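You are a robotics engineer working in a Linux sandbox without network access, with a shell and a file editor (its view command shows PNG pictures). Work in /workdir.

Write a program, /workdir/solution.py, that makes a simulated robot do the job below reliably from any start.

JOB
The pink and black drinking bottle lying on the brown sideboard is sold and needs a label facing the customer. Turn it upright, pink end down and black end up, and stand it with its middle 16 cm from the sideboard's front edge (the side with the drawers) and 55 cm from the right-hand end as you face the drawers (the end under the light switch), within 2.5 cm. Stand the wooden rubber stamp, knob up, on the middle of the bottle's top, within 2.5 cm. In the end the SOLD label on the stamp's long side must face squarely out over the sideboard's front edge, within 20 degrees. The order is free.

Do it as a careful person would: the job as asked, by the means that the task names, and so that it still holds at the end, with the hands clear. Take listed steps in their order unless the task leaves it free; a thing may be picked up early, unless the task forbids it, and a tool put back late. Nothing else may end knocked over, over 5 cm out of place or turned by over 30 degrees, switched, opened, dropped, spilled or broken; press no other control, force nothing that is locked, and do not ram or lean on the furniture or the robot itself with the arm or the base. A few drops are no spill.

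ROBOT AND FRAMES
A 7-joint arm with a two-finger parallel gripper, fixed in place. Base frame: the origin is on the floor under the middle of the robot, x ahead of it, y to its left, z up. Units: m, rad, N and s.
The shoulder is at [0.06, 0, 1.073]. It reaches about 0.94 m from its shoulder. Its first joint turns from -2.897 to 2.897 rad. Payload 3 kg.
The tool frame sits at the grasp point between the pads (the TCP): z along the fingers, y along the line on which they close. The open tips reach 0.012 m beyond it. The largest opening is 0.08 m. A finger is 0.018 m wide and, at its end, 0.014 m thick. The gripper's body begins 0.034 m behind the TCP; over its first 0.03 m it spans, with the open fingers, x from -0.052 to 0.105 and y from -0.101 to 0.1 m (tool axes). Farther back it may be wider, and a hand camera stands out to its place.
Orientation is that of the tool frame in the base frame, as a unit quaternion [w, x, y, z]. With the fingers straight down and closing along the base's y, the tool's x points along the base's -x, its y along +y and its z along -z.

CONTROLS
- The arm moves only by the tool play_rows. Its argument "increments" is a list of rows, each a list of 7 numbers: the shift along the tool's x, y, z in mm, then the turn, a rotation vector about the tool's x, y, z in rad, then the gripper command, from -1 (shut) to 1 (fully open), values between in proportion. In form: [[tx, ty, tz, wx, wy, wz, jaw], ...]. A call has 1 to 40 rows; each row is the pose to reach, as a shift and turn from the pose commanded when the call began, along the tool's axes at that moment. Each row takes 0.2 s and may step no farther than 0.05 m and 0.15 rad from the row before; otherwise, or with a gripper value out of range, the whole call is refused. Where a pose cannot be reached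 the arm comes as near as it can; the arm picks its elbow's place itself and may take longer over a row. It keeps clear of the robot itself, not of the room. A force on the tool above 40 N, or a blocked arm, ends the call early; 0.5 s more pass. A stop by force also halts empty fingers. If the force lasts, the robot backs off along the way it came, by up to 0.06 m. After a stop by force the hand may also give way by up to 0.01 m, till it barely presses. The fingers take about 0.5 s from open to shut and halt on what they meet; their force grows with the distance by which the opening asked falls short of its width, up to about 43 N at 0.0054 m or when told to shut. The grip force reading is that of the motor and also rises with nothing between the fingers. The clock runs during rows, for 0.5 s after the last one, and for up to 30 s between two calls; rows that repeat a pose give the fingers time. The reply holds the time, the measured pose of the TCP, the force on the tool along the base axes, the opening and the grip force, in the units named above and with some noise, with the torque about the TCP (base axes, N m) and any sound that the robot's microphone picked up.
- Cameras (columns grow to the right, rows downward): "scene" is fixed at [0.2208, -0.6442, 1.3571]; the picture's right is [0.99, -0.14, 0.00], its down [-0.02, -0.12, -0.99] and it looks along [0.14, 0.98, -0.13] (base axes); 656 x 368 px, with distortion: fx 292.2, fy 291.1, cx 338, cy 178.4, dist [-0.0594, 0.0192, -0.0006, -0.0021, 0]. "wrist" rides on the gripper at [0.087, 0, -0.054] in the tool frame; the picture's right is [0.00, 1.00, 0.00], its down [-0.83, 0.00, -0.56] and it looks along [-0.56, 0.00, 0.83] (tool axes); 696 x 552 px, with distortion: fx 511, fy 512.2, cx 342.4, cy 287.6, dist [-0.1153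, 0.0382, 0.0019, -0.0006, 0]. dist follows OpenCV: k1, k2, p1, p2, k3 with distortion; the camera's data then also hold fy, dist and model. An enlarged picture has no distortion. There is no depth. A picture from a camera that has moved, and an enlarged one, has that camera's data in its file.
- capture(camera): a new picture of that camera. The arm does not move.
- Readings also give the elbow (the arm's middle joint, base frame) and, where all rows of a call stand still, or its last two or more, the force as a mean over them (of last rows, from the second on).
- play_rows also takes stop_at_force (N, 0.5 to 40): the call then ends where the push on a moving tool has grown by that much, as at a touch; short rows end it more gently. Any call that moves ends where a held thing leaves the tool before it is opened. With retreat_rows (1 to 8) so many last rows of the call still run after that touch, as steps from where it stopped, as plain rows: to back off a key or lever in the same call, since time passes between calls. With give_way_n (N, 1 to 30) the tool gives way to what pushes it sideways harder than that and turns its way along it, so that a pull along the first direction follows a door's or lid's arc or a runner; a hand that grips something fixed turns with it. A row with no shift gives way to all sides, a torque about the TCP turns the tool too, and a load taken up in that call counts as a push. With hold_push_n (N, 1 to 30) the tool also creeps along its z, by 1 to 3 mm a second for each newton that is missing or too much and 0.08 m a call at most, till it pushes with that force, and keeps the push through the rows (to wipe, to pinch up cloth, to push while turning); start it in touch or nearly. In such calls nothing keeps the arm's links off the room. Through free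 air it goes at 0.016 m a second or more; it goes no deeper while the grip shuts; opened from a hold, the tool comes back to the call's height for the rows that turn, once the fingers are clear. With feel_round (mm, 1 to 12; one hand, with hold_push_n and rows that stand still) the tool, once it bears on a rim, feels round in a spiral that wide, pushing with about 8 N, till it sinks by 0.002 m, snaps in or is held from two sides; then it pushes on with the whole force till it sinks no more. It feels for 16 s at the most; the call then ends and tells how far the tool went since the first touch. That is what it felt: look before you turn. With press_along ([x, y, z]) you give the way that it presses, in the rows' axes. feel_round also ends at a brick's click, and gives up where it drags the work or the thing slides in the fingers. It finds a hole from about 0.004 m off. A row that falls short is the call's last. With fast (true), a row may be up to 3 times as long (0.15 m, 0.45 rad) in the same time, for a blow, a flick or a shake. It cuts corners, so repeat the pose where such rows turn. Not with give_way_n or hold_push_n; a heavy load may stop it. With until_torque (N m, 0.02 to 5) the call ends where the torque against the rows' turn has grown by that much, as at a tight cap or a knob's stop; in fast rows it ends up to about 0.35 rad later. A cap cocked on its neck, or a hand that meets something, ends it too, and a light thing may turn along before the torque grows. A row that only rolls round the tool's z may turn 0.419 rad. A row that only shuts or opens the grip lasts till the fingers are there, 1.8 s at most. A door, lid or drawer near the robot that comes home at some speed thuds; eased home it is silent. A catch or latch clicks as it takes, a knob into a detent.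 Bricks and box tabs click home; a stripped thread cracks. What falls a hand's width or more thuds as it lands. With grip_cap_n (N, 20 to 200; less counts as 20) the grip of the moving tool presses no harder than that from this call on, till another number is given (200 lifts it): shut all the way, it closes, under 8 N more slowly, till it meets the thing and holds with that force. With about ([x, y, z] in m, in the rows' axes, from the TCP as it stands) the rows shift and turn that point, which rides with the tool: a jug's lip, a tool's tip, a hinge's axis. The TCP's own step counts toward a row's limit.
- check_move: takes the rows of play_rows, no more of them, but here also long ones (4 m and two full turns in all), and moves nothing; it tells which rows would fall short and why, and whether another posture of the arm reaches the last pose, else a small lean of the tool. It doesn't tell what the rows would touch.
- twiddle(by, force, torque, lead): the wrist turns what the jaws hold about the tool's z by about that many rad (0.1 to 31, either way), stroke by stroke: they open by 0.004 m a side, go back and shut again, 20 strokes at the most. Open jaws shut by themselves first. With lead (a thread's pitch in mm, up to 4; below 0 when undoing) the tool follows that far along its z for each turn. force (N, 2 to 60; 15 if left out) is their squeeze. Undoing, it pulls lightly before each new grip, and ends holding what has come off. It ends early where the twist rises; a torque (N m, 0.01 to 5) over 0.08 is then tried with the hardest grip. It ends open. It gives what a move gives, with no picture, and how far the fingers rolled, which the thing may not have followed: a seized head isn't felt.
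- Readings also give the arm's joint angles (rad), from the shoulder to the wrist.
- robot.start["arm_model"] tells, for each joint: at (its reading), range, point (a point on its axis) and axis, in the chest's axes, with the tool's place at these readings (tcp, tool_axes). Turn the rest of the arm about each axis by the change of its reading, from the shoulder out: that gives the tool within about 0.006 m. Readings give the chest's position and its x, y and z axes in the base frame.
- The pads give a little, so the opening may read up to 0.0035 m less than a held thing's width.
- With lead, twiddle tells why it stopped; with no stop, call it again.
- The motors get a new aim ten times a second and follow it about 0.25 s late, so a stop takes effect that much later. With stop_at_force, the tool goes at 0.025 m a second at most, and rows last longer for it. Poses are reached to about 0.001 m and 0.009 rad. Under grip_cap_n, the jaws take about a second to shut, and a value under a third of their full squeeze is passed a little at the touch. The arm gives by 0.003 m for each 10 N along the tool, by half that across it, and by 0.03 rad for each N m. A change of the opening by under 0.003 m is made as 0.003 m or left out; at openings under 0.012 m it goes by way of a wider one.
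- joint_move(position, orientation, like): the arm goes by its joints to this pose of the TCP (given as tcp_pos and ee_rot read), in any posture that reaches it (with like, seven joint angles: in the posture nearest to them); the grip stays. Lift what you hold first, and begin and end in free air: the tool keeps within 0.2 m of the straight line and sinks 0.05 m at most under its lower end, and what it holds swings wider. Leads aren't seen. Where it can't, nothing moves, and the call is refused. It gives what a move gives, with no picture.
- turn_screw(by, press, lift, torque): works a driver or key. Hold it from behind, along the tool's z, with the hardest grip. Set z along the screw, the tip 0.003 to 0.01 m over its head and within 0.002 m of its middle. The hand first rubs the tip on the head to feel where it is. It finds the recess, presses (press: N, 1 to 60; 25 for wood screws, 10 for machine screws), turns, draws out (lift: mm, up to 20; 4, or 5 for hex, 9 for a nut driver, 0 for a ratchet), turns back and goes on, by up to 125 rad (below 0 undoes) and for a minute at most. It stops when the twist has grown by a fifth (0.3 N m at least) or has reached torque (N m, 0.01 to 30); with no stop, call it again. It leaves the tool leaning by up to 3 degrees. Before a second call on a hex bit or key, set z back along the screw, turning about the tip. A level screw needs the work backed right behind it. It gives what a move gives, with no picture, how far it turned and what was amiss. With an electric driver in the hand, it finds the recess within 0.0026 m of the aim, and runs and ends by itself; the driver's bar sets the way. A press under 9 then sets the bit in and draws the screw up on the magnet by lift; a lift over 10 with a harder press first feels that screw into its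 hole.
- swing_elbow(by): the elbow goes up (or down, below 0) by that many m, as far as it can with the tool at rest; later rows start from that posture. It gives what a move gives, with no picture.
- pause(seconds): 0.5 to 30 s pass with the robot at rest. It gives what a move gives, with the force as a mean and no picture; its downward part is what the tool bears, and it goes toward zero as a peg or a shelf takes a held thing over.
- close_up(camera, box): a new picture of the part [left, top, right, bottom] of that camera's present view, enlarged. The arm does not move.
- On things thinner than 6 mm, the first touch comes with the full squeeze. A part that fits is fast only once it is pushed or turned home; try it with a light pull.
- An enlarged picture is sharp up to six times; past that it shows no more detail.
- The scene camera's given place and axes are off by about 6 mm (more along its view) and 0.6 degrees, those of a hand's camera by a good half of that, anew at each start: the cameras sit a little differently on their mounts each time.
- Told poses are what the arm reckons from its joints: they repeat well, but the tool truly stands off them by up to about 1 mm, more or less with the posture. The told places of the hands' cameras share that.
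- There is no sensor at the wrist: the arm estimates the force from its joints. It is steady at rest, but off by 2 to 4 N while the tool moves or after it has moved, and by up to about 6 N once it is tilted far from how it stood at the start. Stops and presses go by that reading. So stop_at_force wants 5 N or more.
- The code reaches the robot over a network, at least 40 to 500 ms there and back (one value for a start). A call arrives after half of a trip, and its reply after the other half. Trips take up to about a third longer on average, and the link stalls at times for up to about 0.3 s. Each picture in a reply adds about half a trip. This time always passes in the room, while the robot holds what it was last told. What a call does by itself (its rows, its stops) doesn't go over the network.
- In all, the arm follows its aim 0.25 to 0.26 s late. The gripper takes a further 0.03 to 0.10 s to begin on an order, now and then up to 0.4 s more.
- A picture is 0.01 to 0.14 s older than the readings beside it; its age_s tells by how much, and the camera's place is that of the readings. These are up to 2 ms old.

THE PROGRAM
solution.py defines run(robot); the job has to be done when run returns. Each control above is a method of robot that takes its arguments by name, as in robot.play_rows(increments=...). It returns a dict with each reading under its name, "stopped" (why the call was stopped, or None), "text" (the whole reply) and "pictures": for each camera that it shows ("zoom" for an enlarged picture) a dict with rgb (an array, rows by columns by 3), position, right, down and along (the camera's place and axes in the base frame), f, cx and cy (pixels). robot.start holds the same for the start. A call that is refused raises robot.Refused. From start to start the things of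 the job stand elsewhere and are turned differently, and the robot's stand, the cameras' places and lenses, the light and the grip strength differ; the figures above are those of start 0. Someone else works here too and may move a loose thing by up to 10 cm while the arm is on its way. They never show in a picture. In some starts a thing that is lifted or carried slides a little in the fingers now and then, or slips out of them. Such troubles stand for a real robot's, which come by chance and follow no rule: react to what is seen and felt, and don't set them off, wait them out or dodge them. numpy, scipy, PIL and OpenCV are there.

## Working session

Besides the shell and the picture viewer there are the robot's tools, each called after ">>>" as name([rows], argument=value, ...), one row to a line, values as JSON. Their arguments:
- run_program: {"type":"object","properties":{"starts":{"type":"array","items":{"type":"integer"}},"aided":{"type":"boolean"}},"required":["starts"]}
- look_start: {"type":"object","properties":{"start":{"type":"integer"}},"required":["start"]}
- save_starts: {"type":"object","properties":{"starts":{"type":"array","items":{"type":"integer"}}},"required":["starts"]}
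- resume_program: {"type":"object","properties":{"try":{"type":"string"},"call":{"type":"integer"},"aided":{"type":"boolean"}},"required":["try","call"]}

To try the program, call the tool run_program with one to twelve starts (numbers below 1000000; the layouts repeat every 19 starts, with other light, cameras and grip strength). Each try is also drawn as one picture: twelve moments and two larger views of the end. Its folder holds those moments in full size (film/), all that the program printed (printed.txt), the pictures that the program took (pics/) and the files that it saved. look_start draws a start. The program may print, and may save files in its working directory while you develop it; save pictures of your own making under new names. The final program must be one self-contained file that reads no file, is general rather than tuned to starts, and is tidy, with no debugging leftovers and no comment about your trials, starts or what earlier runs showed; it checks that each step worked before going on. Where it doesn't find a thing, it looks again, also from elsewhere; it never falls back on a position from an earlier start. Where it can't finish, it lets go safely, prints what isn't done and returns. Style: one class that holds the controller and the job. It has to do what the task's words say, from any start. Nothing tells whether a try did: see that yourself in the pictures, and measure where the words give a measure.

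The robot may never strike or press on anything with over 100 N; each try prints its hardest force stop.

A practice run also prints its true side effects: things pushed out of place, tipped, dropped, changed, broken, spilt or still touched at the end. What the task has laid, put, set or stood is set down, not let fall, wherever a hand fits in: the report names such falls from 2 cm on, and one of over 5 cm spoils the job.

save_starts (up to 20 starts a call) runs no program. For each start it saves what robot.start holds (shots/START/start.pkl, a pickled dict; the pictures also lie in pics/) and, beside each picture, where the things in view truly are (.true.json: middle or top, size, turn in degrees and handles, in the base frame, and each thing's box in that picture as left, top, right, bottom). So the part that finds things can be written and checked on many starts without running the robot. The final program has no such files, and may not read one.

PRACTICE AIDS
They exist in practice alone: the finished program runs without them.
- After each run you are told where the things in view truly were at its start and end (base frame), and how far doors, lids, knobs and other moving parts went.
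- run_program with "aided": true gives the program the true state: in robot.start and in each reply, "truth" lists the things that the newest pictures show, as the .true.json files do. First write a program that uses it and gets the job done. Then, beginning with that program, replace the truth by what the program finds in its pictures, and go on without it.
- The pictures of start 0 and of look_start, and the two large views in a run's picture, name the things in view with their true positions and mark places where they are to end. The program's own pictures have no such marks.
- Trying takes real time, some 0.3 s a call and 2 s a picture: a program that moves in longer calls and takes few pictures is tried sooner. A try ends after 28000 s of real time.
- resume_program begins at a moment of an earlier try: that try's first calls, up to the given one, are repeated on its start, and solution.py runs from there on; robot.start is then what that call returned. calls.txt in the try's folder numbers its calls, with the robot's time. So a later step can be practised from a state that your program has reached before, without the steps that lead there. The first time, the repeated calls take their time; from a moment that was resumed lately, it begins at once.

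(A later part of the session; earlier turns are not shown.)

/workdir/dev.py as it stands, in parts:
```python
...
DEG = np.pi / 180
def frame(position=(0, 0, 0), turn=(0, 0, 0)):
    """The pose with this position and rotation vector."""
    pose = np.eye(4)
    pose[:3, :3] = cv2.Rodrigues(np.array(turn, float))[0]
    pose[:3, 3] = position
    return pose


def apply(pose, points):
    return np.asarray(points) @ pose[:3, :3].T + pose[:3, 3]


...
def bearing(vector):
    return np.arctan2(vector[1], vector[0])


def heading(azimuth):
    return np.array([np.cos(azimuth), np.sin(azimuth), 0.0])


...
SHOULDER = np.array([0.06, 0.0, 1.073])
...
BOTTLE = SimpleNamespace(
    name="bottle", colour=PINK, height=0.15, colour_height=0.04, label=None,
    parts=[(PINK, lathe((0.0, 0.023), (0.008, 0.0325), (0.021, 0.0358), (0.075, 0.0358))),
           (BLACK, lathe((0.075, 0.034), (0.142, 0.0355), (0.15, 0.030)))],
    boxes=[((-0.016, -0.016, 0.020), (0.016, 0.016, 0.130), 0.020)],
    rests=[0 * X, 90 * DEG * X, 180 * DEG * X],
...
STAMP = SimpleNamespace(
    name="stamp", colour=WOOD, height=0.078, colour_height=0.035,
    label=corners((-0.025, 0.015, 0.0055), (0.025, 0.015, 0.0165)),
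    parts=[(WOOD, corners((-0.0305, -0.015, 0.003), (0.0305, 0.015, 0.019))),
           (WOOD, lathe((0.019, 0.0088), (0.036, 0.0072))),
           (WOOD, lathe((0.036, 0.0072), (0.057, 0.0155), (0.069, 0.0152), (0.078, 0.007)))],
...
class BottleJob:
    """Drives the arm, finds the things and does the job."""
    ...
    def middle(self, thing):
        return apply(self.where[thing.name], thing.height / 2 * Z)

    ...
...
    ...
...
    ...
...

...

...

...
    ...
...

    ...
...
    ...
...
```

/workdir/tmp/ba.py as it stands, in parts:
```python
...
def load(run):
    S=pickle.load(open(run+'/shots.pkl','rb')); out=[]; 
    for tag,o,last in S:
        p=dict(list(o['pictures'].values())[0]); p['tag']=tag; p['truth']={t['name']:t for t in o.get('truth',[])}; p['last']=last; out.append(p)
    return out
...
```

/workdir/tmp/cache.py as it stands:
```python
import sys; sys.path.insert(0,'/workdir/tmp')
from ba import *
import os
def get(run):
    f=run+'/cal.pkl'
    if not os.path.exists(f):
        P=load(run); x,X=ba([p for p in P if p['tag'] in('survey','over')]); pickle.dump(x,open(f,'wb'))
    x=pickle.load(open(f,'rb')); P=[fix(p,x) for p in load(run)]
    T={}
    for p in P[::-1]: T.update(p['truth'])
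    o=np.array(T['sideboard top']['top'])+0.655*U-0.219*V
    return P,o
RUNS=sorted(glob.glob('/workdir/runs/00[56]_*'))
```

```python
            poses, options = self.steps(self.tool(), path, 0.005 * pace, 0.03), {"stop_at_force": touch}
        else:
            poses, options = self.steps(self.tool(), path, 0.042 * pace, 0.13 * pace, 0.5), {}
        for first in range(0, len(poses), 40):
            part = poses[first:first + 40]
            self.reading = self.robot.play_rows(increments=self.rows(part), **options)
            miss = inv(self.tool()) @ part[-1]
            if self.reading["stopped"] or norm(miss[:3, 3]) > 0.007 or norm(turn_of(miss)) > 0.04:
                return False
        return True

    def travel(self, tool):
        """Take the empty hand to a pose by a clear way. True if it got there."""
        path = self.route(self.tool(), tool, self.obstacles())
        return bool(path) and self.reachable(path) and self.move(path)

    def set_opening(self, opening):
        self.opening = opening
        self.reading = self.robot.play_rows(increments=self.rows([self.tool()]))

    # ------------------------------------------------------------------ pictures

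    def capture(self):
        return self.develop(self.robot.capture(camera="wrist")["pictures"]["wrist"])

    def develop(self, shot):
        """Undistort a picture and rate each pixel from -1 to 1 for each of the things' colours."""
        matrix = np.array([[shot["f"], 0, shot["cx"]], [0, shot["fy"], shot["cy"]], [0, 0, 1.0]])
        rgb = cv2.undistort(np.asarray(shot["rgb"], np.float32), matrix, np.array(shot["dist"]))
        told = frame(shot["position"])
        told[:3, :3] = np.c_[shot["right"], shot["down"], shot["along"]]
        picture = SimpleNamespace(matrix=matrix, told=told, grey=np.sqrt(rgb.mean(axis=2) / 255))

        picture.clear = np.ones(rgb.shape[:2], np.uint8)
        fingers = apply(self.tool(), self.finger_corners(self.reading["grip_width"]))
        for finger in np.split(self.project(picture, fingers), 2):
            cv2.fillConvexPoly(picture.clear, cv2.convexHull(np.int32(finger)), 0)
        picture.clear = cv2.erode(picture.clear, np.ones((41, 41), np.uint8))

        red, green, blue = cv2.split(np.log(cv2.GaussianBlur(rgb, (0, 0), 0.9) + 2))
        redness, light = red - green, (red + green + blue) / 3
        yellowness = green - blue - 0.75 * redness
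        brown = (np.abs(redness - self.brown[0]) < 0.1) & (np.abs(yellowness - self.brown[1]) < 0.07)
        if brown.mean() > 0.05:
            self.brown = [np.median(measure[brown]) for measure in (redness, yellowness, light)]
        redness, yellowness, light = (measure - top for measure, top
                                      in zip((redness, yellowness, light), self.brown))
        wood = (yellowness - 0.10) / 0.05
        pink = np.minimum((-yellowness - 0.13) / 0.06, (redness + 0.25) / 0.06)
        black = (-0.17 - redness - 0.2 * light) / 0.06
        not_wood = (wood < 0) * picture.clear
        picture.light = light
        picture.votes = {PINK: np.clip(pink, -1, 1) * not_wood,
                         BLACK: 0.4 * np.clip(black, -1, 1) * not_wood,
                         WOOD: np.clip(wood, -1, 1) * picture.clear}
        return picture

    def camera(self, picture):
        return picture.told @ self.mount

    def project(self, picture, points):
        image = apply(inv(self.camera(picture)), points) @ picture.matrix.T
        return image[:, :2] / np.maximum(image[:, 2:], 1e-3)

    def on_level(self, picture, pixels, level):
        """Where the pixels' lines of sight pass the given height."""
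        camera = self.camera(picture)
        rays = np.c_[pixels, np.ones(len(pixels))] @ (camera[:3, :3] @ inv(picture.matrix)).T
        return camera[:3, 3] + rays * ((level - camera[2, 3]) / np.minimum(rays[:, 2], -1e-3))[:, None]

    def homography(self, picture, plane, cell):
        """From the cells of a grid on a pose's xy plane to a picture's pixels."""
        return picture.matrix @ (inv(self.camera(picture)) @ plane)[:3, [0, 1, 3]] * (cell, cell, 1)

    def flatten(self, picture, image, plane, cell, size):
        """An image of a picture as seen square onto a plane, and where it shows anything."""
        homography = self.homography(picture, plane, cell)
        flags = cv2.INTER_LINEAR | cv2.WARP_INVERSE_MAP
        seen = cv2.warpPerspective(picture.clear * np.uint8(255), homography, size, flags=flags)
        return (cv2.warpPerspective(image, homography, size, flags=flags),
                cv2.erode(seen, np.ones((7, 7), np.uint8)) == 255)

    def blobs(self, picture, colour):
        """The middles of the largest patches of a colour."""
        mask = cv2.morphologyEx(np.uint8(picture.votes[colour] > 0), cv2.MORPH_OPEN, np.ones((3, 3)))
        _, _, stats, middles = cv2.connectedComponentsWithStats(mask)
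        areas = stats[1:, cv2.CC_STAT_AREA]
        return [middles[1 + i] for i in np.argsort(-areas)[:5] if areas[i] > 200]

    # ------------------------------------------------------------------ the sideboard

    def survey(self):
        """Measure the sideboard, map what stands on it and find both things."""
        self.move([raised(self.tool(), max(0.0, SHOULDER[2] + 0.15 - self.tool()[2, 3]))])
        azimuth = self.bottle_bearing()
        pictures = []
        for index, offset in enumerate((15, -5, -25, -45, -65)):
            self.move([self.lookout(azimuth + offset * DEG, 0.28 + 0.1 * (index % 2))])
            pictures.append(self.capture())
        level = self.calibrate(pictures)
        seen = [self.on_level(picture, [blob], level + 0.036)[0]
                for picture in pictures for blob in self.blobs(picture, PINK)[:1]]
        if not seen:
            raise RuntimeError("the bottle went out of sight")
        overhead = self.follow_front_edge(np.median(seen, axis=0) - 0.036 * Z)
        pictures += overhead
        self.board[2, 3] = self.calibrate(pictures)
        self.board = self.front_edge(overhead, self.board, 0.03, np.arange(-2, 2.1, 0.2))[0]
        self.board = self.right_end(overhead, self.board, 0.03)[0]
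        self.depth = self.wall_distance(pictures)
        self.clutter = self.map_clutter(pictures)
        for thing in (BOTTLE, STAMP):
            if not self.recognise(thing, overhead):
                self.search(thing)
            self.erase(thing)

    def bottle_bearing(self):
        """Pan the camera till it shows the pink of the bottle."""
        first = np.clip(bearing(self.tool()[:3, 3] - SHOULDER), -60 * DEG, 60 * DEG)
        for offset in (0, 45, 90, -45, -90):
            self.move([self.lookout(first + offset * DEG, 0.28)])
            picture = self.capture()
            for blob in self.blobs(picture, PINK):
                return bearing(self.on_level(picture, [blob], SHOULDER[2] - 0.25)[0] - SHOULDER)
        raise RuntimeError("the bottle is nowhere to be seen")

    def calibrate(self, pictures):
        """Fit the camera's seat on the hand to details seen twice; gives the height of the top."""
        sift = cv2.SIFT_create(1500, contrastThreshold=0.01)
        found = []
        for picture in pictures:
            keys, descriptors = sift.detectAndCompute(np.uint8(255 * picture.grey), picture.clear)
            rays = np.array([(*key.pt, 1.0) for key in keys]).reshape(-1, 3) @ inv(picture.matrix).T
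            found.append((rays / norm(rays, axis=1, keepdims=True), descriptors))
        pairs = []
        for i, j in combinations([k for k, (rays, _) in enumerate(found) if len(rays) > 1], 2):
            for best, second in cv2.BFMatcher().knnMatch(found[i][1], found[j][1], k=2):
                if best.distance < 0.75 * second.distance:
                    pairs.append((i, j, found[i][0][best.queryIdx], found[j][0][best.trainIdx]))
        if len(pairs) < 30:
            raise RuntimeError("the pictures show too little to measure by")
        first, second, first_rays, second_rays = map(np.array, zip(*pairs))
        told = np.array([picture.told for picture in pictures])

        def meet(seat):
            """By how many pixels each pair of rays misses, and at what height it meets."""
            cameras = told @ frame(seat[:3], seat[3:])
            a = np.einsum("nij,nj->ni", cameras[first, :3, :3], first_rays)
            b = np.einsum("nij,nj->ni", cameras[second, :3, :3], second_rays)
            base, normal = cameras[second, :3, 3] - cameras[first, :3, 3], np.cross(a, b)
            miss = np.sum(normal * base, 1) / np.hypot(norm(np.cross(a, base), axis=1),
                                                       norm(np.cross(b, base), axis=1))
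            distance = np.sum(np.cross(base, b) * normal, 1) / np.sum(normal ** 2, 1)
            return miss * pictures[0].matrix[0, 0], cameras[first, 2, 3] + distance * a[:, 2]

        seat, spread = np.zeros(6), np.repeat([0.003, 0.005], 3)
        likely = np.abs(meet(seat)[0]) < 12
        for scale in (3.0, 0.7):
            seat = least_squares(lambda s: np.r_[meet(s)[0][likely], s / spread], seat,
                                 loss="cauchy", f_scale=scale, x_scale=spread).x
        self.mount = frame(seat[:3], seat[3:])
        miss, heights = meet(seat)
        heights = heights[np.abs(miss) < 1]
        counts, edges = np.histogram(heights, np.arange(0.3, SHOULDER[2], 0.004))
        peak = edges[np.argmax(np.convolve(counts, (1, 2, 1), "same"))] + 0.002
        return np.median(heights[np.abs(heights - peak) < 0.008])

    def follow_front_edge(self, start):
        """Look down from a point on the top, then work along its front edge to the right end."""
        outward = bearing(start - SHOULDER)
        for short in (0.06, 0.18, -0.02):
            lens = start - short * heading(outward) + 0.62 * Z
            self.move([self.camera_pose(lens, outward, 3 * DEG, np.pi)])
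            pictures = [self.capture()]
            guess = frame(start - 0.2 * heading(outward), (outward - 90 * DEG) * Z)
            edge, length = self.front_edge(pictures, guess, 0.22, np.arange(-60, 61, 1.0))
            if length > 0.15:
                break
        else:
            raise RuntimeError("the sideboard's front edge is not to be seen")
        edge = edge @ frame((apply(inv(edge), start)[0], 0, 0))
        for index in range(8):
            edge = edge @ frame((0.16, 0, 0))
            self.move([self.overhead(edge, 0.06 + 0.07 * (index % 2))])
            pictures.append(self.capture())
            edge = self.front_edge(pictures[1:], edge, 0.07, np.arange(-3, 3.1, 0.5))[0]
            self.board, length = self.right_end(pictures[-2:], edge @ frame((0.08, 0, 0)), 0.14)
            if length > 0.06:
                return pictures
        self.board = None
        raise RuntimeError("the sideboard's right end is not to be seen")

    def overhead(self, edge, inward):
        """The tool's pose for looking down on the top from inward of a point on the front edge."""
        lens = apply(edge, (0, inward, 0.62))
        azimuth = min(bearing(edge[:3, 1]), bearing(lens - SHOULDER) + 10 * DEG)
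        return self.camera_pose(lens, azimuth, 12 * DEG, np.pi)

    def step_profile(self, pictures, line, span, search):
        """Near a pose's x axis, the line with the top on its +y side and light ground beyond.

        Gives its offset along y and the length over which it shows.
        """
        cell = 0.002
        size = (int((span[1] - span[0]) / cell), int(2 * search / cell) + 5)
        plane = line @ frame((span[0], -search - 2 * cell, 0))
        total, views = 0.0, 0.0
        for picture in pictures:
            light, seen = self.flatten(picture, picture.light, plane, cell, size)
            seen = seen[:-4] & seen[4:]
            total += np.clip((light[:-4] - light[4:]) / 0.6, 0, 1) * (light[:-4] > 0.35) * seen
            views += seen
        profile = ndimage.gaussian_filter1d(np.sum(total / np.maximum(views, 1), axis=1) * cell, 1)
        return np.argmax(profile) * cell - search, profile.max()

    def front_edge(self, pictures, guess, search, turns):
        lines = [guess @ frame(turn=turn * DEG * Z) for turn in turns]
        fits = [self.step_profile(pictures, line, (-0.9, 0.4), search) for line in lines]
        best = int(np.argmax([length for _, length in fits]))
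        return lines[best] @ frame(fits[best][0] * Y), fits[best][1]

    def right_end(self, pictures, guess, search):
        offset, length = self.step_profile(pictures, guess @ frame(turn=90 * DEG * Z), (0, 0.35), search)
        return guess @ frame(-offset * X), length

    def wall_distance(self, pictures):
        """How far behind the front edge the yellow wall rises from the top."""
        plane, cell = self.board @ frame((-0.7, 0.25, 0)), 0.004
        flats = [self.flatten(p, p.votes[WOOD], plane, cell, (100, 100)) for p in pictures]
        yellow = sum(np.sum((votes > 0) & seen, axis=1) for votes, seen in flats)
        share = yellow / np.maximum(sum(seen.sum(axis=1) for _, seen in flats), 1)
        return 0.25 + cell * np.argmax(np.append(share, 1.0) > 0.6)

    def map_clutter(self, pictures):
        """Points on whatever stands on the top.

        The pictures are laid over each other at one height after another. An edge in a picture
        gets the height at which they agree best; where several pictures put an edge at one
        place, something reaches up to there from the top.
        """
        cell, rise = 0.003, 0.005
        size = (int(1.4 / cell), int(self.depth / cell))
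        floor = self.board @ frame((-1.37, 0, 0))
        levels = np.arange(0, 0.45, rise)
        greys = [cv2.GaussianBlur(picture.grey, (0, 0), 1.0) for picture in pictures]
        edges = [np.argwhere(cv2.Canny(np.uint8(255 * grey), 12, 28) * picture.clear)[:, ::-1]
                 for picture, grey in zip(pictures, greys)]
        scores = [np.zeros((len(levels), len(pixels)), np.float32) for pixels in edges]
        for index, level in enumerate(levels):
            plane, details, views = raised(floor, level), [], 0
            for picture, grey in zip(pictures, greys):
                flat, seen = self.flatten(picture, grey, plane, cell, size)
                detail = flat - cv2.GaussianBlur(flat, (0, 0), 1.3)
                details.append(seen * detail / np.sqrt(cv2.GaussianBlur(detail ** 2, (0, 0), 2) + 1.6e-5))
                views = views + seen
            products = sum(details) ** 2 - sum(detail ** 2 for detail in details)
            agreement = cv2.GaussianBlur(products, (0, 0), 2) / np.maximum(views * (views - 1), 12)
            for picture, pixels, score in zip(pictures, edges, scores):
                cells = np.c_[pixels, np.ones(len(pixels))] @ inv(self.homography(picture, plane, cell)).T
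                score[index] = ndimage.map_coordinates(agreement, (cells[:, 1::-1] / cells[:, 2:]).T, order=0)

        votes = np.zeros((size[0] // 2 + 1, size[1] // 2 + 1, len(levels)), np.uint8)
        voxel = np.array([2 * cell, 2 * cell, rise])
        for picture, pixels, score in zip(pictures, edges, scores):
            sure = score.max(axis=0) > 0.25
            points = self.on_level(picture, pixels[sure], floor[2, 3] + levels[score.argmax(axis=0)[sure]])
            hits = np.zeros_like(votes)
            voxels = np.clip(np.rint(apply(inv(floor), points) / voxel), 0, np.array(votes.shape) - 1)
            hits[tuple(voxels.astype(int).T)] = 1
            votes += hits
        groups, _ = ndimage.label(votes >= 2, np.ones((3, 3, 3)))
        weight = np.bincount(groups.ravel(), (votes >= 3).ravel())
        solid = (groups > 0) & (weight[groups] >= 5)
        tops = (solid * np.arange(len(levels))).max(axis=2)
        points = [(i, j, k) for i, j in np.argwhere(tops >= 2) for k in range(tops[i, j], 0, -2)]
        return apply(floor, np.reshape(points, (-1, 3)) * voxel)

    def erase(self, thing):
        """Take a thing out of the clutter: it is tracked by itself."""
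        local = apply(inv(self.where[thing.name]), self.clutter)
        own = np.zeros(len(local), bool)
        for low, high, radius in thing.boxes:
            own |= norm(np.maximum(np.maximum(low - local, local - high), 0), axis=1) < radius + 0.018
        self.clutter = self.clutter[~own]

    # ------------------------------------------------------------------ the things

    def inspect(self, thing):
        """Find a thing's pose from two close views, searching for it if it is not there."""
        for attempt in range(3):
            pictures = self.close_views(thing)
            if self.recognise(thing, pictures) and self.sharpen(thing, pictures):
                return
            if attempt or not self.recognise(thing, pictures[-1:]):
                self.search(thing)
        raise RuntimeError(f"the {thing.name} cannot be made out")

    def search(self, thing):
        """Look over the whole top, from above and then from the front, till a thing shows."""
        last = self.middle(thing) if thing.name in self.where else self.goal()[:3, 3]
        stations = sorted((self.board @ frame((-x, 0, 0)) for x in (0.15, 0.4, 0.65, 0.9, 1.1)),
                          key=lambda edge: norm(edge[:3, 3] - last))
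        for tool in ([self.overhead(edge, 0.1) for edge in stations]
                     + [self.lookout(bearing(edge[:3, 3] - SHOULDER), 0.3) for edge in stations]):
            if self.travel(tool) and self.recognise(thing, [self.capture()]):
                return
        self.where.pop(thing.name, None)
        raise RuntimeError(f"the {thing.name} is not to be seen on the sideboard")

    def close_views(self, thing):
        """Pictures of a thing from two sides; for the stamp, onto one of its long sides."""
        pose, target = self.where[thing.name], self.middle(thing)
        points, views = self.obstacles(thing), []
        points = points[norm(points - target, axis=1) > 0.045]
        here = self.coordinates(self.tool())
        for azimuth, pitch, distance in product(np.arange(0, 360, 15) * DEG,
                                                (12 * DEG, 28 * DEG, 44 * DEG), (0.28, 0.36)):
            sight = np.sin(pitch) * heading(azimuth) - np.cos(pitch) * Z
            tool = self.camera_pose(target - distance * sight, azimuth, pitch)
            cost = self.strain(tool) + 3 * distance + 0.15 * abs(self.coordinates(tool) - here)[5]
            if cost == np.inf or self.gaps(tool, HAND_BOXES, self.obstacles()).min() < 0.03:
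                continue
            nearer = points[(points - target) @ sight < 0]
            cost += 3 * np.any(norm(np.cross(nearer - target, sight), axis=1) < 0.04)
            shows = abs(sight @ pose[:3, 1]) if thing is STAMP else norm(np.cross(sight, pose[:3, 2]))
            views.append((cost - 2 * min(shows, 0.65), sight, tool))
        pictures, used = [], []
        for _, sight, tool in sorted(views, key=lambda view: view[0]):
            if len(used) < 2 and all(angle(sight, other) > 22 * DEG for other in used) and self.travel(tool):
                pictures.append(self.capture())
                used.append(sight)
        return pictures

    def recognise(self, thing, pictures):
        """Try every way a thing can rest on each patch of its colour, and keep the best match."""
        best, best_match = None, 0.6
        for picture in pictures:
            rests = [self.settled(thing, frame(turn=turn), self.board[2, 3]) for turn in thing.rests]
            if thing is STAMP and BOTTLE.name in self.where and self.upright(BOTTLE):
                rests.append(raised(rests[0], BOTTLE.height))
            for blob in self.blobs(picture, thing.colour):
                guesses = []
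                for rest, yaw in product(rests, np.arange(0, 360, 20) * DEG):
                    pose = frame(turn=yaw * Z) @ rest
                    centre = apply(pose, thing.colour_height * Z)
                    pose = frame(self.on_level(picture, [blob], centre[2])[0] - centre) @ pose
                    x, y, _ = apply(inv(self.board) @ pose, thing.height / 2 * Z)
                    if -1.4 < x < 0.02 and -0.02 < y < self.depth:
                        guesses.append((self.compare(thing, pose, picture)[0], pose))
                for _, pose in sorted(guesses, key=lambda guess: -guess[0])[:4]:
                    pose = self.fit(thing, pose, [picture], (0.05, 0.05, 0, 0, 0, 1.0))
                    match = self.match(thing, pose, pictures)
                    if match > best_match:
                        best, best_match = pose, match
        if best is not None:
            self.where[thing.name] = best
        return best is not None

    def sharpen(self, thing, pictures):
        """Refine a thing's whole pose on several pictures. False if they don't bear it out."""
        spread = (0.02, 0.02, 0.004, 0.04, 0.04, 0.5)
        starts = [self.where[thing.name]]
        if thing.label is not None:
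            starts.append(starts[0] @ frame(turn=np.pi * Z))
        poses = [self.fit(thing, pose, pictures, spread) for pose in starts]
        pose = max(poses, key=lambda p: sum(self.compare(thing, p, picture)[0] for picture in pictures))
        if min(self.match(thing, pose, [picture]) for picture in pictures) < 0.6:
            return False
        self.where[thing.name] = pose
        return True

    def still_there(self, thing, picture=None):
        """Check on a new picture that a thing has not been moved, and update its pose."""
        picture, before = picture or self.capture(), self.where[thing.name]
        pose = self.fit(thing, before, [picture], (0.01, 0.01, 0, 0, 0, 0.2))
        if self.match(thing, pose, [picture]) < 0.6:
            return False
        self.where[thing.name] = pose
        change = inv(before) @ pose
        return norm(apply(change, thing.height / 2 * Z) - thing.height / 2 * Z) < 0.012

    def measure_hold(self, picture):
        """See how the held thing now sits in the fingers."""
        (thing, grasp), tool = self.held, self.tool()
        pose = self.fit(thing, tool @ inv(grasp), [picture], (0.008, 0.001, 0.008, 0.03, 0.12, 0.1), tool)
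        if self.match(thing, pose, [picture]) > 0.6:
            self.held = (thing, inv(pose) @ tool)

    def fit(self, thing, pose, pictures, spread, axes=None):
        """Shift and turn a pose to cover the thing's colours best.

        spread tells how far it is expected to be off, along and about the given axes (by
        default the base's, at the thing's middle); a zero holds that freedom fixed.
        """
        if axes is None:
            axes = frame(apply(pose, thing.height / 2 * Z))
        spread = np.array(spread)
        free, local = spread > 0, inv(axes) @ pose
        unit = np.repeat([1.0, 2 / thing.height], 3)[free]
        area = max(sum(self.compare(thing, pose, picture)[1] for picture in pictures), 100)

        def moved(values):
            change = np.zeros(6)
            change[free] = values * unit
            return axes @ frame(change[:3], change[3:]) @ local

        def cost(values):
            score = sum(self.compare(thing, moved(values), picture)[0] for picture in pictures)
            return 0.002 * np.sum((values * unit / spread[free]) ** 2) - score / area

        values = np.zeros(len(unit))
        for step in (0.005, 0.002):
            simplex = values + step * np.vstack([np.zeros(len(unit)), np.eye(len(unit))])
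            values = minimize(cost, values, method="Nelder-Mead",
                              options={"initial_simplex": simplex, "xatol": 2e-4, "fatol": 1e-3}).x
        return moved(values)

    def draw(self, thing, pose, picture, margin=0):
        """The thing's colours as a picture would show them, and the window that they lie in."""
        eye = apply(inv(pose), self.camera(picture)[:3, 3])
        shapes = []
        for colour, points in sorted(thing.parts, key=lambda part: -abs(part[1][:, 2].mean() - eye[2])):
            shapes.append((colour, points))
            if thing.label is not None and points is thing.parts[0][1] and eye[1] > thing.label[0, 1]:
                shapes.append((PAPER, thing.label))
        pixels = self.project(picture, apply(pose, np.vstack([points for _, points in shapes])))
        size = picture.clear.shape[::-1]
        pixels = np.clip(pixels, -5000, 5000)
        low = np.clip(pixels.min(axis=0) - margin, 0, np.subtract(size, 1)).astype(int)
        high = np.clip(pixels.max(axis=0) + margin + 2, low + 1, size).astype(int)
        canvas = np.zeros((high - low)[::-1], np.uint8)
        pixels, first = np.int32((pixels - low) * 16), 0
        for colour, points in shapes:
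            cv2.fillConvexPoly(canvas, cv2.convexHull(pixels[first:first + len(points)]), colour, shift=4)
            first += len(points)
        return canvas, np.s_[low[1]:high[1], low[0]:high[0]]

    def compare(self, thing, pose, picture):
        """The sum of the votes for a thing's colours where it would show, and that area."""
        canvas, window = self.draw(thing, pose, picture)
        score = sum(float(picture.votes[colour][window][canvas == colour].sum())
                    for colour in {colour for colour, _ in thing.parts})
        return score, np.count_nonzero(canvas)

    def match(self, thing, pose, pictures):
        """From 0 to 1: how well the thing's main colour shows just where it should."""
        both, either = 0, 0
        for picture in pictures:
            canvas, window = self.draw(thing, pose, picture, margin=12)
            votes = picture.votes[thing.colour][window]
            model = (canvas == thing.colour) & (votes != 0)
            both += np.count_nonzero(model & (votes > 0))
            either += np.count_nonzero(model | (votes > 0))
        return both / max(either, 400)


def run(robot):
    BottleJob(robot).run()
```

```text
New file created successfully at /workdir/dev.py
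```

```bash
cd /workdir
cat > tmp/off.py <<'E'
import sys; sys.path.insert(0,'/workdir'); sys.path.insert(0,'/workdir/tmp')
from cache import *
import dev
from dev import *
class Fake:
    Refused=ValueError
    def __init__(s,start): s.start=start
def setup(run):
    P=load(run); j=BottleJob(Fake(P[0]['last'])); pics=[]
    for p in P:
        if p['tag']=='zoom': continue
        j.reading=p['last']; q=j.develop(p); q.tag=p['tag']; q.truth=p['truth']; q.last=p['last']; q.rgb=cv2.undistort(p['rgb'],K(p),D(p)); pics.append(q)
    T={}
    for p in P[::-1]: T.update(p['truth'])
    o=np.array(T['sideboard top']['top'])+0.655*U-0.219*V
    return j,pics,o,T
def drawmap(j,o,T):
    im=np.zeros((240,720,3),np.uint8); c=j.clutter; c=c[np.argsort(c[:,2])]
    col=cv2.applyColorMap(np.uint8(np.clip((c[:,2]-.8)/.3,0,1)*255)[:,None],cv2.COLORMAP_JET)[:,0]
    px=lambda p:(int(((p-o)@U+1.38)*500),int((0.46-(p-o)@V)*500))
    for p,k in zip(c,col): cv2.circle(im,px(p),1,k.tolist(),-1)
    cv2.circle(im,px(o-0.075*U+0.113*V),25,(255,255,255),1)
    cv2.circle(im,px(np.array(T['rubber stamp']['centre'])),8,(255,255,255),1)
    return im
if __name__=='__main__':
    ims=[]
    for run in RUNS[4:]:
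        j,pics,o,T=setup(run); t0=time.time()
        S=[p for p in pics if p.tag in('survey','over')]; O=S[5:]
        z=j.calibrate(S); b=np.array(T['child flask']['centre']); b[2]=z; az=bearing(b-SHOULDER)
        e,L0=j.front_edge(O[:1],frame(b-0.2*heading(az),(az-90*DEG)*Z),0.22,np.arange(-60,61,1.))
        e=e@frame((apply(inv(e),o)[0],0,0))
        e,L1=j.front_edge(O,e,0.03,np.arange(-2,2.1,.2))
        fa=[round(j.right_end(O[k-1:k+1],e@frame((x,0,0)),0.14)[1],3) for k,x in((1,-.54),(2,-.36),(3,-.2),(4,-.04))]
        j.board,L2=j.right_end(O,e,0.03); j.depth=j.wall_distance(S); t1=time.time()
        j.clutter=j.map_clutter(S); t2=time.time(); r=[]
        for th,n in((BOTTLE,'child flask'),(STAMP,'rubber stamp')):
            ok=j.recognise(th,O); r.append((np.round((j.middle(th)-T[n]['centre'])*1000),round(j.match(th,j.where[th.name],O),2))); j.erase(th)
        d=j.board[:3,3]-o
        print(run[-2:],'corner',np.round([d@U*1e3,d@V*1e3,d[2]*1e3,bearing(j.board[:3,0])/DEG+45],1),np.round([L0,L1,L2],2),fa,'depth %.3f'%j.depth,len(j.clutter),r,'t %.0f %.0f %.0f'%(t1-t0,t2-t1,time.time()-t2))
        ims.append(drawmap(j,o,T))
        pickle.dump((j.mount,j.board,j.depth,j.clutter,j.where),open(run+'/state.pkl','wb'))
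    cv2.imwrite('/workdir/tmp/a.png',np.vstack([np.hstack(ims[k:k+2]) for k in range(0,8,2)]))
E
python3 tmp/off.py 2>&1 | sed 's/np.float64//g; s/array//g'
```

```text
22 corner [ 6.  -0.5 -2.7 -0.2] [0.34 0.74 0.23] [(0.034), (0.034), (0.014), (0.232)] depth 0.442 16417 [(([ 2.,  2., -3.]), (0.92)), (([ 2.,  0., -3.]), (0.78))] t 7 6 7
23 corner [ 6.   1.1 -1.8 -0.1] [0.34 0.74 0.24] [(0.01), (0.069), (0.04), (0.244)] depth 0.438 14820 [(([ 2.,  0., -2.]), (0.91)), (([ 1.,  1., -2.]), (0.87))] t 6 8 4
24 corner [ 2.   0.3 -2.  -0.1] [0.34 0.72 0.23] [(0.01), (0.043), (0.013), (0.231)] depth 0.438 14907 [(([-3.,  3., -2.]), (0.93)), (([-1.,  3., -2.]), (0.9))] t 5 6 3
25 corner [ 4.   0.2 -0.2  0.2] [0.32 0.74 0.23] [(0.033), (0.045), (0.007), (0.23)] depth 0.442 14163 [(([-2., -1., -0.]), (0.93)), (([-1.,  1., -0.]), (0.8))] t 4 4 4
26 corner [2.  3.1 2.  0.3] [0.33 0.74 0.22] [(0.009), (0.037), (0.016), (0.218)] depth 0.438 12915 [(([-5.,  2.,  2.]), (0.91)), (([2., 4., 2.]), (0.61))] t 4 5 3
27 corner [ 4.   2.2 -0.8 -0. ] [0.34 0.74 0.23] [(0.009), (0.058), (0.038), (0.226)] depth 0.438 13927 [(([ 0.,  3., -1.]), (0.91)), (([ 2.,  1., -1.]), (0.87))] t 4 5 3
29 corner [2.  0.4 1.8 0. ] [0.34 0.74 0.23] [(0.029), (0.042), (0.011), (0.227)] depth 0.438 15057 [(([-2.,  0.,  2.]), (0.91)), (([-2.,  2.,  2.]), (0.84))] t 4 5 3
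30 corner [4.  1.5 1.1 0. ] [0.35 0.72 0.25] [(0.036), (0.051), (0.011), (0.245)] depth 0.442 15669 [(([1., 2., 1.]), (0.91)), (([1., 2., 1.]), (0.85))] t 3 4 3
```

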